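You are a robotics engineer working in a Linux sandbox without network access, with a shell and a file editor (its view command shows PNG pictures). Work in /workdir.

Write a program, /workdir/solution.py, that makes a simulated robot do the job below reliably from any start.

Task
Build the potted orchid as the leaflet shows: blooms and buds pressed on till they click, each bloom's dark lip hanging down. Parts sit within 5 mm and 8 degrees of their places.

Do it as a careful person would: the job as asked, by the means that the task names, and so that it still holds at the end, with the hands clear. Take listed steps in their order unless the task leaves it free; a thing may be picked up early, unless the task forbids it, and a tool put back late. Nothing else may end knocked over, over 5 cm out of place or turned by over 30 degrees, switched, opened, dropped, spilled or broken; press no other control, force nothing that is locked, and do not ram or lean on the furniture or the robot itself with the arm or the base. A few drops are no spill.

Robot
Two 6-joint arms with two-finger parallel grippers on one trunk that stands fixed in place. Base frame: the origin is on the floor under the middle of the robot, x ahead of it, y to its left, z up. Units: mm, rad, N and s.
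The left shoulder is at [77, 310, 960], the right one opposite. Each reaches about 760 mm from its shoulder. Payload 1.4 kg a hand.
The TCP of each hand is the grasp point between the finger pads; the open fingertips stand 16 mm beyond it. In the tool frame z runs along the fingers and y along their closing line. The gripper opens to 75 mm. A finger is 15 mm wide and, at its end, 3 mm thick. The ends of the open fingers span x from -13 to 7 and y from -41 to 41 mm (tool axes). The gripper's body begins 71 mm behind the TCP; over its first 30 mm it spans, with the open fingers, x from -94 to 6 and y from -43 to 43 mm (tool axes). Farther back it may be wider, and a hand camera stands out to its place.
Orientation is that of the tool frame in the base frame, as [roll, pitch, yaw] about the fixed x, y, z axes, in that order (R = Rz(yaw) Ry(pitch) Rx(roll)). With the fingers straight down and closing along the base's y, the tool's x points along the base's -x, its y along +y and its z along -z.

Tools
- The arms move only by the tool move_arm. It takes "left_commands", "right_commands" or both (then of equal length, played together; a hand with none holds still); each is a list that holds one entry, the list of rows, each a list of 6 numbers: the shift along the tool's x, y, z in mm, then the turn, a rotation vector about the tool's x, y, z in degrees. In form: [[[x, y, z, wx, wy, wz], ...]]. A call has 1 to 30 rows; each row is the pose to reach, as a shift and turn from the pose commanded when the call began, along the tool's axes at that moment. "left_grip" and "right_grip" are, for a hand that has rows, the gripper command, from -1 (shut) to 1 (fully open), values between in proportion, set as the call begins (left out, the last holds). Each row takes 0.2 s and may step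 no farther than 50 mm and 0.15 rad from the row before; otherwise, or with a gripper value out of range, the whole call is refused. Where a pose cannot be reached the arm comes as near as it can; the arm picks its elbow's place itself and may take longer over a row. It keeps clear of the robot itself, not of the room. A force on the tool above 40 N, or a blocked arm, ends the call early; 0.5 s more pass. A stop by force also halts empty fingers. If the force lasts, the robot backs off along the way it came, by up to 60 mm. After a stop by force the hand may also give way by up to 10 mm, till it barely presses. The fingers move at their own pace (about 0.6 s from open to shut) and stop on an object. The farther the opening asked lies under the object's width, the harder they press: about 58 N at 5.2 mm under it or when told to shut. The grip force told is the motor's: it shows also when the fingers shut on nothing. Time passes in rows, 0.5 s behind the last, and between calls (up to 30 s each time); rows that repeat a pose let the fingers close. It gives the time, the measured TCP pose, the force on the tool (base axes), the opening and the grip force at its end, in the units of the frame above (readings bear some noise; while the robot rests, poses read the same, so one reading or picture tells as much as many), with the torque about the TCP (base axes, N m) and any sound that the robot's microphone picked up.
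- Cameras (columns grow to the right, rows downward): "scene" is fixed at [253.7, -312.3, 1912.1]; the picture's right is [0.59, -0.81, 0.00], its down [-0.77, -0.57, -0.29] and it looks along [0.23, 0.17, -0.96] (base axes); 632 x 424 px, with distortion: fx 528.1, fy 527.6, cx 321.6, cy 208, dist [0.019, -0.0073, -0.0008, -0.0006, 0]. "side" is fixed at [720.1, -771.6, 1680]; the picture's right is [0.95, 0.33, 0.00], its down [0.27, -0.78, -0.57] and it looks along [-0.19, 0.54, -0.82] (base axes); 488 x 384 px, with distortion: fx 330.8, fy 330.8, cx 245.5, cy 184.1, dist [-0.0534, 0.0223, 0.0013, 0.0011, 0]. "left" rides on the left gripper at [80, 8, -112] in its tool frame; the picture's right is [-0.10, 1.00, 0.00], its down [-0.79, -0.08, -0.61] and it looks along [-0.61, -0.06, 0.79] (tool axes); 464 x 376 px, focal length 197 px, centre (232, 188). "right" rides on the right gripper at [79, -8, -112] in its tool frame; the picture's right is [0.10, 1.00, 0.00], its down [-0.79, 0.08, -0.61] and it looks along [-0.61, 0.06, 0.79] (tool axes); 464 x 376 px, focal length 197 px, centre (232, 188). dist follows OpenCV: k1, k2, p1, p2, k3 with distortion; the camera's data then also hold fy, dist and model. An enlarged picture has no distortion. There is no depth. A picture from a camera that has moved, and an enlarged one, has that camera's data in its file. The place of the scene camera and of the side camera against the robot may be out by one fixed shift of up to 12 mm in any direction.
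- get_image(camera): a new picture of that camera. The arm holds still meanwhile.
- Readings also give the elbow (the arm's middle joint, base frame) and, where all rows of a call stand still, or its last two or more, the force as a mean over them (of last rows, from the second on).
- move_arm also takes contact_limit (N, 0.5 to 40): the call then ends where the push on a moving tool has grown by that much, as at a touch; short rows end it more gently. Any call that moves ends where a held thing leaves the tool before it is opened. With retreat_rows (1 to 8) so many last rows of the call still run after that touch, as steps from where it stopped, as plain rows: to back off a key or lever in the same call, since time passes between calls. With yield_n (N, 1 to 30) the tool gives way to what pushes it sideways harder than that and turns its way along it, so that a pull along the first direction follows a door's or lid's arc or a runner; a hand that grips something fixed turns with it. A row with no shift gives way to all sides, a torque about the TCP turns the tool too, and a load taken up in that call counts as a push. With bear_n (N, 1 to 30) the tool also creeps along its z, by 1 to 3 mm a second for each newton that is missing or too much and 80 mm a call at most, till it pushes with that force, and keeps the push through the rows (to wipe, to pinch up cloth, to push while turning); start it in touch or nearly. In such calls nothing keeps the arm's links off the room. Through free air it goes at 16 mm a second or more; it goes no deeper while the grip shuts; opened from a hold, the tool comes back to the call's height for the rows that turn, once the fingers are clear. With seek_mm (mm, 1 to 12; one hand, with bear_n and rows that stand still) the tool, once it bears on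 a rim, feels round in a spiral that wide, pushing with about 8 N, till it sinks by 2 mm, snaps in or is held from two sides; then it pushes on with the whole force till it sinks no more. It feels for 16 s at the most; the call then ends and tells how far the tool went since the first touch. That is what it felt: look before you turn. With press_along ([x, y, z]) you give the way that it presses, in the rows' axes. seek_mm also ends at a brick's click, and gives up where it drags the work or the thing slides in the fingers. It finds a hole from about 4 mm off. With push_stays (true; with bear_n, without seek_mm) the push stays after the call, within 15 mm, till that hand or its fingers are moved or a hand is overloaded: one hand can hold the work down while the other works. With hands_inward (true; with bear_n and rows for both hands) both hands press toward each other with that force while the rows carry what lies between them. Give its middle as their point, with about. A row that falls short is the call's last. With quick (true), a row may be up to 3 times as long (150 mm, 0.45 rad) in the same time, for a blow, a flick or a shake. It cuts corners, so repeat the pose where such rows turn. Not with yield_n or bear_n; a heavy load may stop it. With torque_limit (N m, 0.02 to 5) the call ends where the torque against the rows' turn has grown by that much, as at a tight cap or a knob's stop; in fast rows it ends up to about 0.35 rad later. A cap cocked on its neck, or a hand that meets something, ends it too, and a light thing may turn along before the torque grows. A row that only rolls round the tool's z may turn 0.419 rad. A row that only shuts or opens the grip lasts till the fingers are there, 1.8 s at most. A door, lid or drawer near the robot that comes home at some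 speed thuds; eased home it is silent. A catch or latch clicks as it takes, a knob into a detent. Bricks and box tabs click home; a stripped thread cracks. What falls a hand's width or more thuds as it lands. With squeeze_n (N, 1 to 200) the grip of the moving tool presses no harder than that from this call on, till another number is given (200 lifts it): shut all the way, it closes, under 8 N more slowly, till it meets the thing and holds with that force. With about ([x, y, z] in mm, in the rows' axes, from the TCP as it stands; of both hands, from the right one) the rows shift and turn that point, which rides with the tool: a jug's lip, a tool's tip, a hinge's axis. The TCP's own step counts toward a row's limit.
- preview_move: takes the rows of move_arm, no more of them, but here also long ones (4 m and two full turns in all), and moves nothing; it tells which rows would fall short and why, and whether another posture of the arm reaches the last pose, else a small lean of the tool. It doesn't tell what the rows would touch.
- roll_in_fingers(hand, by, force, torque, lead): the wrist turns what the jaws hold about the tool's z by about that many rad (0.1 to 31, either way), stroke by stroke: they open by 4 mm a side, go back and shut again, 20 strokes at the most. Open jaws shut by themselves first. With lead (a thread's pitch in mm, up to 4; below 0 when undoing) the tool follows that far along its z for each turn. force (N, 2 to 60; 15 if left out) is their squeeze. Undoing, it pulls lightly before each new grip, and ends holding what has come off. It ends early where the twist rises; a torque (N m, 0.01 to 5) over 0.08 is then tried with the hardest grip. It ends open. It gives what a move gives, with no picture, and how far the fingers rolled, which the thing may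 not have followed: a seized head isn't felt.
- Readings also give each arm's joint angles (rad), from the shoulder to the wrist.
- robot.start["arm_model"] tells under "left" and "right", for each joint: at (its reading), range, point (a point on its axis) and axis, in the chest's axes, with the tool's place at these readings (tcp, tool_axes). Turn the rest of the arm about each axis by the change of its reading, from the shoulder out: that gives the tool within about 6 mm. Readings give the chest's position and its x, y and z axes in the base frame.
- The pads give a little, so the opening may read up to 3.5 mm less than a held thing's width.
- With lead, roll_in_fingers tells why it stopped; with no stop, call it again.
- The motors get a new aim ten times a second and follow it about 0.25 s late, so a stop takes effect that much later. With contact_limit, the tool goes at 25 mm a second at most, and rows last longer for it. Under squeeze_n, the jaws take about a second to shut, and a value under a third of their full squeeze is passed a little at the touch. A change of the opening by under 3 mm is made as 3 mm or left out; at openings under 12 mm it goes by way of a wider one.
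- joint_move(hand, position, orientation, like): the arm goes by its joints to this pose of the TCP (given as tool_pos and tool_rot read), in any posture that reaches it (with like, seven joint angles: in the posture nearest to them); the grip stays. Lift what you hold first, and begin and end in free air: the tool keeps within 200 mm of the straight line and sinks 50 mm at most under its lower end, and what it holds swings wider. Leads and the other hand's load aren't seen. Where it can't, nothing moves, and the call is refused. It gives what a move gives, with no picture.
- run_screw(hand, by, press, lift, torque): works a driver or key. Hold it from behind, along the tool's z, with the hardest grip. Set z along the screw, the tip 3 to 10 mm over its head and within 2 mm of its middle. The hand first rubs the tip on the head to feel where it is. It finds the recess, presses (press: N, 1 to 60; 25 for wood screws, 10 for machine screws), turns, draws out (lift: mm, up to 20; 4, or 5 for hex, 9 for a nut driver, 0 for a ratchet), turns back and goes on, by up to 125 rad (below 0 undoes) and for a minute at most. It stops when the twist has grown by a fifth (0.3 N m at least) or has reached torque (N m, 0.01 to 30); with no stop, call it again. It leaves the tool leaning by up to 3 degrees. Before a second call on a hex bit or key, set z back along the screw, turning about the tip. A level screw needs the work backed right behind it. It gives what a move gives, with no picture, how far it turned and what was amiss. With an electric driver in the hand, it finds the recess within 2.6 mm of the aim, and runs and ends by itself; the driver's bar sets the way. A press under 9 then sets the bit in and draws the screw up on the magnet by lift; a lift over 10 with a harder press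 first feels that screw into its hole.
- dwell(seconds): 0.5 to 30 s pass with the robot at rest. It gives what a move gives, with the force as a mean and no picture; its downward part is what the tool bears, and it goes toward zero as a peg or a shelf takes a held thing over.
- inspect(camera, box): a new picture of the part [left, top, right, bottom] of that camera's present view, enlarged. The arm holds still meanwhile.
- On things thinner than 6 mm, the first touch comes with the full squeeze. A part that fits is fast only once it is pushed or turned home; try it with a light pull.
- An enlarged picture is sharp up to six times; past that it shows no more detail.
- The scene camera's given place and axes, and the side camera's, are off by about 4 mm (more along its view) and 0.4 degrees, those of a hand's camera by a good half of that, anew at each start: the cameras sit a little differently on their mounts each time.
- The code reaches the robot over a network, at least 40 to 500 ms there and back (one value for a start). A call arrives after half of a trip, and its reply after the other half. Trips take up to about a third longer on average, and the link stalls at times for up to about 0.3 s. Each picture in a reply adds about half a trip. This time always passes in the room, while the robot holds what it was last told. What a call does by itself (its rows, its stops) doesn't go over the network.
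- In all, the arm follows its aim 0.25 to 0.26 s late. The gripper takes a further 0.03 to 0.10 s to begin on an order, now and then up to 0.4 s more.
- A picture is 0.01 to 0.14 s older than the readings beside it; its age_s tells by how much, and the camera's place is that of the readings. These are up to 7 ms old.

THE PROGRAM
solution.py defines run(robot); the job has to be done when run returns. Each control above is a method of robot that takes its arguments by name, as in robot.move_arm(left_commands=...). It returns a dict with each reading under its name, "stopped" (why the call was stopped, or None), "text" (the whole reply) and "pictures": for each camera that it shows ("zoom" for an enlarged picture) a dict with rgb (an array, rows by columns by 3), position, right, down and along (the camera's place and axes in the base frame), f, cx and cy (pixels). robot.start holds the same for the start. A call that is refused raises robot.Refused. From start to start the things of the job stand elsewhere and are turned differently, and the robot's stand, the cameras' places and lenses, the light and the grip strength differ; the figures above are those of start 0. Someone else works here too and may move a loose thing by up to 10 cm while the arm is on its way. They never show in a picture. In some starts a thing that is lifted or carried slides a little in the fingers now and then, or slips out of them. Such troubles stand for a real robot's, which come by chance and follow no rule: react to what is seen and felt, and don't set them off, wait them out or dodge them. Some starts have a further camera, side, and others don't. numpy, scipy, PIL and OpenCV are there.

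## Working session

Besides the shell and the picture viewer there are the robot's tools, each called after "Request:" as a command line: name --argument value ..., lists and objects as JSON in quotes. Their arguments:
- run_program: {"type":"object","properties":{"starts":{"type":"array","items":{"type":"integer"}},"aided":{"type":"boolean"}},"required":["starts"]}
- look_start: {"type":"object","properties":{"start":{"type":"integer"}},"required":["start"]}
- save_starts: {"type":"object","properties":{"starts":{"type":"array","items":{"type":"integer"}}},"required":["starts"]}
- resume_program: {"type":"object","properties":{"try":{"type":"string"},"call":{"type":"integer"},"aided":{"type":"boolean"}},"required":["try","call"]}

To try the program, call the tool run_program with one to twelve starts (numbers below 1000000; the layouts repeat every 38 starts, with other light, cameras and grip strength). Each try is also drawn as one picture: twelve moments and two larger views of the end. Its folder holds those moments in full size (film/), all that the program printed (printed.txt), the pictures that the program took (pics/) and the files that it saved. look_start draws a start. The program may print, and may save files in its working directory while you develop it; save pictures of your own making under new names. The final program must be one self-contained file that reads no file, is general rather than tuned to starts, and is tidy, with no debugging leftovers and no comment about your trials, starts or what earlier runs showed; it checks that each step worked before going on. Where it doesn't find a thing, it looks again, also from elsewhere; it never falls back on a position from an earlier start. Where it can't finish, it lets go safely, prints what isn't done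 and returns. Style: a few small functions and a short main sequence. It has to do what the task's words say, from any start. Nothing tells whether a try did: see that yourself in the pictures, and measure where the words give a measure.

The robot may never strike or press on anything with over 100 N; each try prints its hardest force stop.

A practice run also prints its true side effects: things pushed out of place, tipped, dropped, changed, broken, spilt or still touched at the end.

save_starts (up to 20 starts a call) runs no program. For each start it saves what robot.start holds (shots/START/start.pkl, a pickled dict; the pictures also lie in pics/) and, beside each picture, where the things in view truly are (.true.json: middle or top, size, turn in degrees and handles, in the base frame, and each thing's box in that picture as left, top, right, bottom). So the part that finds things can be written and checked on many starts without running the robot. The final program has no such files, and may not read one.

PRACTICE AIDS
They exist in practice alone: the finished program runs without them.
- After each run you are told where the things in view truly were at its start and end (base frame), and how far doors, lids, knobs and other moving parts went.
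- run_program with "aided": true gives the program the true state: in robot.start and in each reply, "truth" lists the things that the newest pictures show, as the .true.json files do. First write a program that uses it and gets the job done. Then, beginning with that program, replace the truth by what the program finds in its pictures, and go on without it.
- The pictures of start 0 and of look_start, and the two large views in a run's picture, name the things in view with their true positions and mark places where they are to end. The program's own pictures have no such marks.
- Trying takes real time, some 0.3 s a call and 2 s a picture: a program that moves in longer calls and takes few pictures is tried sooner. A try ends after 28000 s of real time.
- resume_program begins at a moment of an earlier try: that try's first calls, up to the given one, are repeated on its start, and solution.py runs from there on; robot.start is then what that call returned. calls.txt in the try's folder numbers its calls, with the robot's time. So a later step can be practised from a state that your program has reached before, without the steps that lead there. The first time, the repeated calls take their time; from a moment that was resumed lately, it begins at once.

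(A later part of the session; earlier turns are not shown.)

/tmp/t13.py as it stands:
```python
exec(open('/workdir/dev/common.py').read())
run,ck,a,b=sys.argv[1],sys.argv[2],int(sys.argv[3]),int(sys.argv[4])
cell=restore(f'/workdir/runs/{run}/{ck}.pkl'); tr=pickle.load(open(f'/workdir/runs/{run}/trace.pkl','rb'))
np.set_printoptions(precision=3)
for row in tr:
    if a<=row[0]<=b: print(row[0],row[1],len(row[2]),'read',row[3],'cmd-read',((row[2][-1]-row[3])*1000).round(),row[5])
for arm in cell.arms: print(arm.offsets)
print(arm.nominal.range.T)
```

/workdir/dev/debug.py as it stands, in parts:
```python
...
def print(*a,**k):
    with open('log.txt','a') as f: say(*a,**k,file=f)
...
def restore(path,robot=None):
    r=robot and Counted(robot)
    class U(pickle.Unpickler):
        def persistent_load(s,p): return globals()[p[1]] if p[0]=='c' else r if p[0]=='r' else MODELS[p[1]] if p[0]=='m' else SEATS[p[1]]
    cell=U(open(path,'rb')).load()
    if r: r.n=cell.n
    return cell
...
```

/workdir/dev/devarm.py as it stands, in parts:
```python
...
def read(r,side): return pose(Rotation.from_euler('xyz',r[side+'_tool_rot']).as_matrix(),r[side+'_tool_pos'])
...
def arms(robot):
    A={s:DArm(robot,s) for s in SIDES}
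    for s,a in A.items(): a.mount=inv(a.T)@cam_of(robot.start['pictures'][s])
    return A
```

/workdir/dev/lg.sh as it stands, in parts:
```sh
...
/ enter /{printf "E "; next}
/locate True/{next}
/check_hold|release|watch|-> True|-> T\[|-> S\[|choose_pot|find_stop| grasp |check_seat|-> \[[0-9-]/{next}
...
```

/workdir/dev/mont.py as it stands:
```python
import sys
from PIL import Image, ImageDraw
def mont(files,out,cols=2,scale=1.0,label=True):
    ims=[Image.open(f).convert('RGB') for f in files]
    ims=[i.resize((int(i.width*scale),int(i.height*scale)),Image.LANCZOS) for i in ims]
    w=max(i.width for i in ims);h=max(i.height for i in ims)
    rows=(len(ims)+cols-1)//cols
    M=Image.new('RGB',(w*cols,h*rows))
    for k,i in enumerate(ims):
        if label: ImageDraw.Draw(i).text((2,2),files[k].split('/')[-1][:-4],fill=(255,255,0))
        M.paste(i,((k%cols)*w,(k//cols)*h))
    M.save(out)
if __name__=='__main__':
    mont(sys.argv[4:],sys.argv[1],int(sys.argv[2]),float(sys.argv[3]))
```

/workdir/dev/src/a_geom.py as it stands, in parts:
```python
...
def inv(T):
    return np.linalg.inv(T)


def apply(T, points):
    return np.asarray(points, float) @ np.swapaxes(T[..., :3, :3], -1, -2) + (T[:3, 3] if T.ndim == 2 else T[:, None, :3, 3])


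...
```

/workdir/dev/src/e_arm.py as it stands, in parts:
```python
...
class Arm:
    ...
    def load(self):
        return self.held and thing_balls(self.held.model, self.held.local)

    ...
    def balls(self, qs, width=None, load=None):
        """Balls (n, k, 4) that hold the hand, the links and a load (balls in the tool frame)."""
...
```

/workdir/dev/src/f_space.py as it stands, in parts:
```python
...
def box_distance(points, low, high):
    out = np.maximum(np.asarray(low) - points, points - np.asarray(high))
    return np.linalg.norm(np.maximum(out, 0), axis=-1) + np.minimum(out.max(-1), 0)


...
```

View /tmp/m.png

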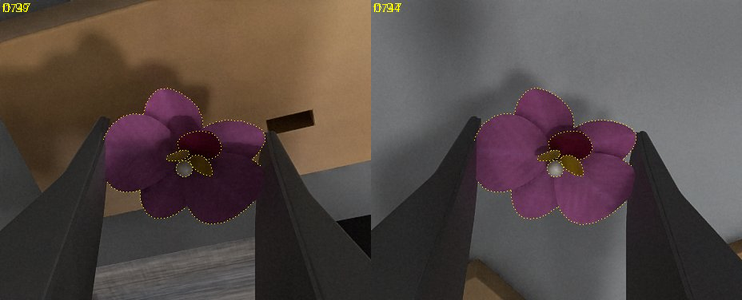

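```bash
cd /workdir && cat > /tmp/t23.py <<'EOF'
exec(open('/workdir/dev/common.py').read())
out=[]
for run in sys.argv[1:]:
    cell=restore(f'{run}/c_build_step00.pkl'); tr=pickle.load(open(f'{run}/trace.pkl','rb'))
    for row in tr:
        arm=cell.arms[row[1]=='right']; arm.read=np.array(row[3]); B=arm.balls(arm.q,row[4])[0]
        d=box_distance(B[:,:3],(-160,-430,0),(160,430,859))-B[:,3]; i=d.argmin()
        if d[i]<32: out.append((run[-8:],row[0],row[1][0],round(d[i]),apply(inv(arm.T),B[i,:3]).round(),B[i].round(),((np.array(row[2][-1])-row[3])*1000).round(),round(row[4])))
last=None
for o in out:
    if last is None or o[1]-last>6 or o[1]<last or o[3]<lastd: print(*o)
    last,lastd=o[1],o[3]
EOF
python /tmp/t23.py runs/040_start10 runs/038_start2 runs/040_start12 | head -24;  python /tmp/t13.py 040_start10 c_build_step17 1745 1760 | head -9 | cut -c1-130
```

```text
_start10 129 r 24 [-80. -30. -62.] [199. 185. 873.  17.] [  7.  24.  18. -15.  -9.  10.] 29
_start10 130 r 21 [-80. -30. -62.] [198. 184. 854.  17.] [ 8. 33.  3. -8. -6. 10.] 29
_start10 233 r 29 [ -5.  30. -50.] [194. -83. 886.  15.] [ 12.  12.  13. -18.  10.  -5.] 33
_start10 258 r 29 [ -5.  30. -50.] [195. -84. 886.  15.] [ 15.  12.  13. -20.   8.  -7.] 33
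_start10 379 r 24 [ -5.  29. -50.] [197. -61. 869.  15.] [ 11.  15.  12. -15.  12.  22.] 29
_start10 380 r 18 [ -7.  30. -62.] [195. -56. 863.  17.] [ 12.  21.  10. -17.  16.  20.] 29
_start10 381 r 17 [ -7.  30. -62.] [194. -55. 862.  17.] [ 11.  22.   8. -16.  12.  16.] 29
_start10 382 r 16 [ -7.  30. -62.] [193. -46. 844.  17.] [  9.  19. -13. -23.   8.  11.] 29
_start10 605 l 15 [  88.   -8. -122.] [161. 434. 891.  17.] [-2. 17.  7. -9. 11. -0.] 59
_start10 788 l 21 [ -7. -45. -62.] [198. 170. 857.  17.] [ -3.  18.   4. -11.  10.  -6.] 59
_start10 789 l 20 [ -7. -45. -62.] [197. 176. 838.  17.] [ -4.  17.   7. -13.  13.  -6.] 59
_start10 790 l 19 [ -7. -45. -62.] [196. 181. 823.  17.] [ -3.  24.  14. -35.  12.  -4.] 59
_start10 795 l 29 [ -7. -37. -62.] [206. 187. 848.  17.] [ -1. -18. -11.  13. -10.  -4.] 42
_start10 1475 l 24 [-71. -44. -50.] [ 198. -122.  866.   15.] [  6.  24. -25. -13.  11.   9.] 59
_start10 1477 l 15 [-80. -45. -62.] [ 191. -132.  868.   17.] [  6.  24. -23. -17.  14.  13.] 59
_start10 1536 r 31 [-80.  45. -62.] [ 198. -161.  889.   17.] [  8.  10.  12.   1.  -5. -14.] 59
_start10 1537 r 27 [-80.  45. -62.] [ 205. -170.  864.   17.] [-13.  20.   3.  -6. -12. -18.] 59
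_start10 1602 l 19 [  88.   -8. -122.] [ 196. -131.  815.   17.] [  5.  23.  10. -22.  15.   7.] 60
_start10 1630 l 28 [-109.  -13. -200.] [189. -17. 926.  44.] [  4.  18.   9. -23.   7.  11.] 43
_start10 1659 l 27 [-113.  -13. -189.] [180. -39. 928.  44.] [  4. -29.  12. -17.   7.   3.] 63
_start10 1748 r 27 [-80.  37. -62.] [203. 111. 872.  17.] [  4.  23. -25.  17.  -4. -18.] 42
_start10 1750 r 25 [-80.  37. -62.] [202. 111. 851.  17.] [  1.  43.  24. -44.  -8. -15.] 42
_start10 1754 r 24 [-80.  45. -62.] [201. 105. 847.  17.] [  1.  49.  32. -48. -17. -15.] 59
_start10 1773 l 29 [-80. -46. -62.] [206.  88. 869.  17.] [ 33.  18.  14. -17. -10.  32.] 60
1746 left 38 read [-0.59  -0.9    2.299  1.062  1.569 -0.022] cmd-read [-10.  -7.  15.  20. -15. -11.] [2.2, -2.4, 3.1]
1748 right 30 read [ 1.182  0.882  1.233  0.993  1.559 -1.63 ] cmd-read [  4.  23. -25.  17.  -4. -18.] [-4.0, -12.1, -0.7]
1750 right 12 read [ 1.183  0.916  1.258  0.935  1.559 -1.634] cmd-read [  1.  43.  24. -44.  -8. -15.] [1.0, 2.1, 8.7]
1751 right 3 read [ 1.183  0.916  1.261  0.932  1.56  -1.636] cmd-read [  1.  50.  25. -52.  -8. -13.] [1.0, 1.5, 9.7]
1752 right 3 read [ 1.184  0.918  1.257  0.935  1.562 -1.635] cmd-read [  0.  55.  32. -66. -10. -14.] [-0.1, 1.1, 11.9]
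1754 right 1 read [ 1.183  0.924  1.257  0.917  1.569 -1.634] cmd-read [  1.  49.  32. -48. -17. -15.] [-1.3, -0.3, 0.0]
1756 right 44 read [-0.605 -0.904  2.296  1.089  1.584 -0.03 ] cmd-read [-3. -4. 12. 16. -2. 17.] [2.9, 1.8, 3.9]
[-0.008  0.003 -0.002  0.033  0.002  0.022]
[0.    0.003 0.005 0.01  0.003 0.025]
```

```bash
cd /workdir && f(){ sed -n "$2" runs/040_start$1/log.txt | grep -v "release\|check_hold\|CHECKP\|TXT" | sed 's/  */ /g; s/locate True/L/; s/ F \[.*//; s/ cpu.*//; s/ miss//' | cut -c1-125; }; f 10 '1376,1386p' | grep "grasp\|exam"; f 10 '1686,1702p'; echo ....; f 12 '1092,1125p' | grep -v "enter\|shut"; echo; f 12 '1160,1174p'
```

```text
 [1769|3408] grasp left bloom@[290 118 776] 2163
 [2018|3778] examine left bud@[510 70 754] T[511. 74. 763.]
 [2023|3818] locate False bud 0.00 [ 0. 0. 0. -0. -0. 0.]
 [2023|3818] TROUBLE a bud isn't where it was
build_step: a bud isn't where it was
[2023|3818] free_hands
[2026|3831] search
[2035|3831] build_step #18 bud
 [2035|3831] find_stopover bud@[510 70 753] S[ 411. -241. 972.]
 [2035|3831] -> [inf]
 [2035|3831] move_aside bud@[510 70 753]
 [2035|3831] TROUBLE no hand gets hold of a bud
....
[1379|3240] build_step #18 bud
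 [1379|3240] examine right bud@[ 270 -301 747] T[ 269. -303. 757.]
 [1385|3264] L bud 0.93 [ 1.1 5.3 5.3 1.8 1. -1.7]
 [1385|3264] grasp right bud@[ 263 -301 749] 259
 [1389|3273] approach right [-0.4 -0.6 0.1] 0.2deg
 [1392|3278] take right bud tcp in thing [ 7.1 1. 16.5] z [-0.98 -0. -0.21] y [-0. 1. 0.] tilt 3
 [1394|3281] L bud 0.86 [-0.2 -0.1 -0.3 -0.6 -0.4 0.2]
 [1395|3286] put_in right #18 bud
 [1395|3286] watch left 0.1 False
 [1397|3297] -> True
 [1399|3297] locate False short spike 0.31 [-2.6 -7.6 9.6 -2.4 -0.2 0.2] bud 0.48 [ 0. 0. 0. -0. -0. 0.]
 [1399|3297] watch left 0.1 True
 [1400|3305] -> True
 [1402|3305] L short spike 0.47 [ 1.3 1.7 0.8 0.5 -0.2 -0.4] bud 0.35 [ 0.2 0. -1.6 -0.5 -6.8 -0. ]
 [1402|3305] offset 7.4 20.0 8.0deg [ 3.3 6.7 20. 4. -7.2 40.2]
 [1404|3311] approach right [-0.3 0.1 -0.1] 0.3deg
 [1406|3311] L short spike 0.66 [-0.9 2. -2.6 1.1 -0.3 -0.5] bud 0.62 [ 1.6 -0.3 -0.4 -1.5 -6.9 -0.6]
 [1406|3311] offset 0.6 9.1 6.2deg [-0.3 0.5 9.1 -0.2 -6.3 40.1]
 [1410|3316] locate False short spike 0.53 [ 1. -0.4 -1.2 0.2 -0.3 0.2] bud 0.28 [ 0. 0. 0. 0. 0. -0.]
 [1410|3316] watch left 0.1 True
 [1411|3323] -> True
 [1413|3323] L short spike 0.36 [-2.7 -0.5 -1.1 0.1 0.6 -0.3] bud 0.40 [ 1.4 0.1 0.7 1.3 -0.8 0.1]
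 [1413|3323] offset 3.9 24.3 6.8deg [ 1.1 3.8 24.3 1.3 -6.8 40.4]
 [1414|3327] approach right [ 0.9 -0.2 -0.1] 0.3deg
 [1416|3327] L short spike 0.61 [-3.3 0.3 0.3 0.1 1. -0.4] bud 0.43 [-3.7 0.2 0.7 1. 13. -0.2]
 [1416|3327] offset 1.8 12.8 12.1deg [-1.3 -1.3 12.8 -4. 11.7 40.1]
 [1419|3337] approach right [0.4 0.9 0.2] 0.2deg
 [1421|3337] L short spike 0.35 [-0.4 -1.3 -1. -0.4 0. 0.1] bud 0.54 [-0.2 0. 0. -0.2 0.6 0. ]
 [1421|3337] offset 1.5 12.6 0.3deg [-0.7 1.3 12.6 -0. 0.3 39.8]
 [1422|3343] wiggle right (0,) [-1. -0.2 -0.6] 0.2deg
 [1424|3343] L short spike 0.41 [-0. -0.3 -0.2 -0.1 2.6 0.5] bud 0.56 [ 0.1 -0. 0.1 -0.1 0.2 0.1]

 [1469|3423] L short spike 0.78 [-0. 0.3 -0.3 -0.1 -0.2 -0.1] bud 0.77 [ 0.1 -0. 0.5 0. 1. -0.1]
 [1469|3423] offset 5.7 19.1 4.5deg [-4.6 3.3 19.1 -0.8 4.5 40.1]
 [1472|3431] approach right [ 0.9 -0.7 -1.2] 0.4deg
 [1474|3431] L short spike 0.60 [-0.4 -0.2 0.3 0.1 0.5 0.1] bud 0.44 [-0.2 0. -0.1 0.4 1.1 0.1]
 [1474|3431] offset 1.8 10.7 0.7deg [ 1.7 -0.6 10.7 -0.4 0.6 39.9]
 [1476|3437] approach right [-2. -0.1 0.1] 0.5deg
 [1478|3437] L short spike 0.78 [ 0.3 -0.2 -0.4 -0. -0.1 0. ] bud 0.84 [ 0.3 -0. 0.3 -0.2 0.1 0. ]
 [1478|3437] offset 1.2 13.7 0.7deg [-0.1 1.2 13.7 -0.7 0.1 39.8]
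 [1479|3443] wiggle right (0,) [ 2.5 0.4 -0.3] 0.5deg
 [1481|3443] locate False short spike 0.68 [ 0.8 -0. -0.4 -0.4 -0.1 0.1] bud 0.32 [ 0. 0. 0. 0. -0. -0.]
 [1481|3443] watch left 0.1 True
 [1482|3449] -> True
 [1484|3449] locate False short spike 0.42 [-1.8 -0.5 -0.8 -0.5 -0.7 -0.3] bud 0.33 [ 0. 0. -0. 0. -0. 0.]
 [1484|3449] offset 1.0 2.4 1.4deg [ 0.8 0.5 2.4 1.4 0.4 40.6]
 [1485|3454] TROUBLE the bud isn't seen at its seat
```

```bash
cd /workdir && grep -n '"rack"' dev/src/b_models.py | cut -c1-220; grep -h "lay_down.* 757\.\]" runs/03[2-8]*/log.txt runs/040*/log.txt | wc -l; python dev/mont.py /tmp/m.png 2 0.65 runs/040_start12/f1399.jpg runs/040_start12/f1406.jpg runs/040_start12/f1413.jpg runs/040_start12/f1416.jpg runs/040_start12/f1481.jpg runs/040_start12/f1484.jpg
```

```text
182:    "rack": slab(249, 72, 17), "board": slab(259, 103, 8), "pad": slab(223, 138, 11),
8
```

View /tmp/m.png

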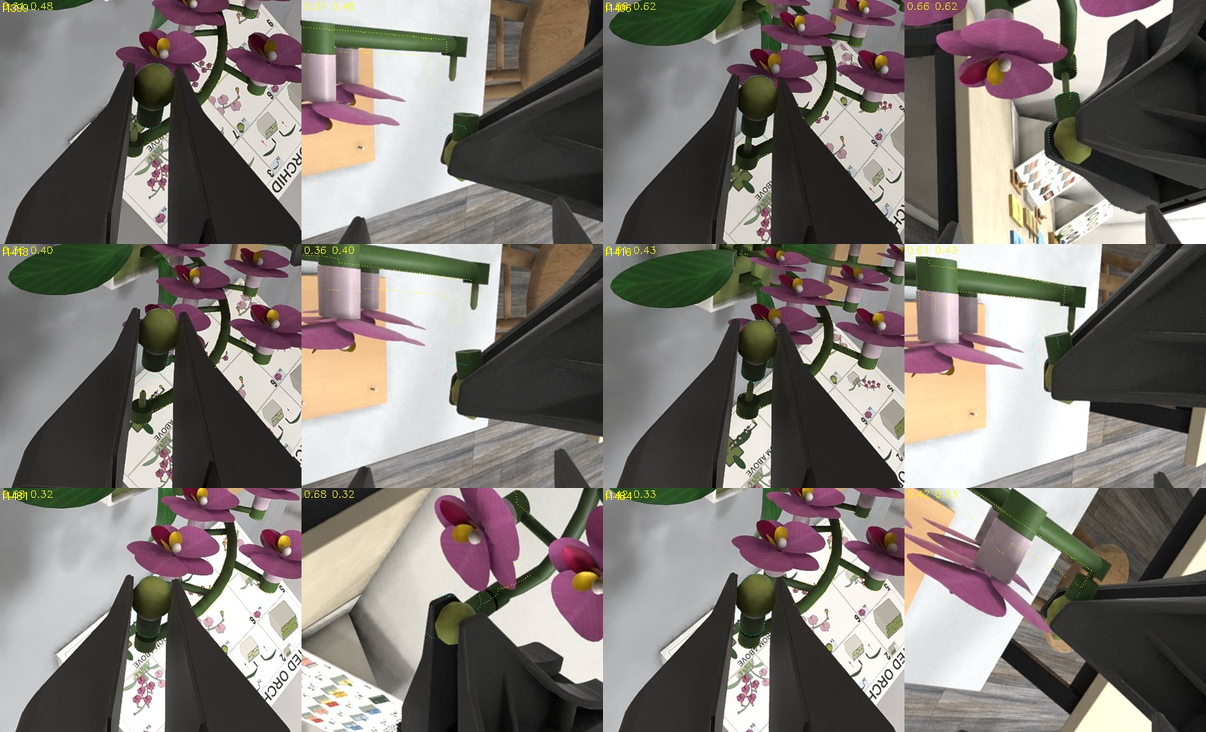

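```bash
cd /workdir; ls; ls dev dev/src; wc -l dev/src/*
```

```text
__pycache__
dev
pics
runs
shots
solution.py
start0
dev:
004_zoom.json
004_zoom.png
006_zoom.json
006_zoom.png
009_zoom.json
009_zoom.png
012_zoom.json
012_zoom.png
016_zoom.json
016_zoom.png
an1.py
an2.py
an3.py
an4.py
an5.py
an6.py
an7.py
an8.py
an9.py
armerr.py
armerr5.pkl
bloom.pkl
build.sh
common.py
debug.py
devarm.py
e1.py
e2.py
e3.py
e4.py
e5.py
e6.py
e7.py
ed.py
f1.py
f10.py
f11.py
f12.py
f13.py
f2.py
f3.py
f4.py
f5.py
f6.py
f7.py
f8.py
f9.py
fitbloom.py
fitfinger.py
fitleaf.py
fitpot.py
fitpot2.py
fitspike.py
g1.py
g10.py
g2.py
g3.py
g4.py
g5.py
g6.py
g7.py
g8.py
g9.py
hook.py
kin0.py
lag.py
layout0.pkl
layout1.pkl
layout10.pkl
layout11.pkl
layout12.pkl
layout13.pkl
layout14.pkl
layout15.pkl
layout16.pkl
layout17.pkl
layout18.pkl
layout19.pkl
layout2.pkl
layout3.pkl
layout4.pkl
layout5.pkl
layout6.pkl
layout7.pkl
layout8.pkl
layout9.pkl
lg.sh
mock.py
mont.py
near.py
off.py
pegs.py
show.py
spike_short.pkl
spike_tall.pkl
src
stats.py
t1.py
t2.py
t3.py
t4.py
t5.py
t6.py
tmp.pkl
tr.py
tr2.py
x1.py
x10.py
x11.py
x12.py
x2.py
x3.py
x4.py
x5.py
x6.py
x7.py
x8.py
x8b.py
x9.py

dev/src:
a_geom.py
b_models.py
c_vision.py
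d_find.py
e_arm.py
f_space.py
g_cell.py
h_plan.py
i_look.py
j_hand.py
k_main.py
   149 dev/src/a_geom.py
   183 dev/src/b_models.py
   295 dev/src/c_vision.py
   218 dev/src/d_find.py
   237 dev/src/e_arm.py
   142 dev/src/f_space.py
   238 dev/src/g_cell.py
   422 dev/src/h_plan.py
   205 dev/src/i_look.py
   382 dev/src/j_hand.py
    98 dev/src/k_main.py
  2569 total
```

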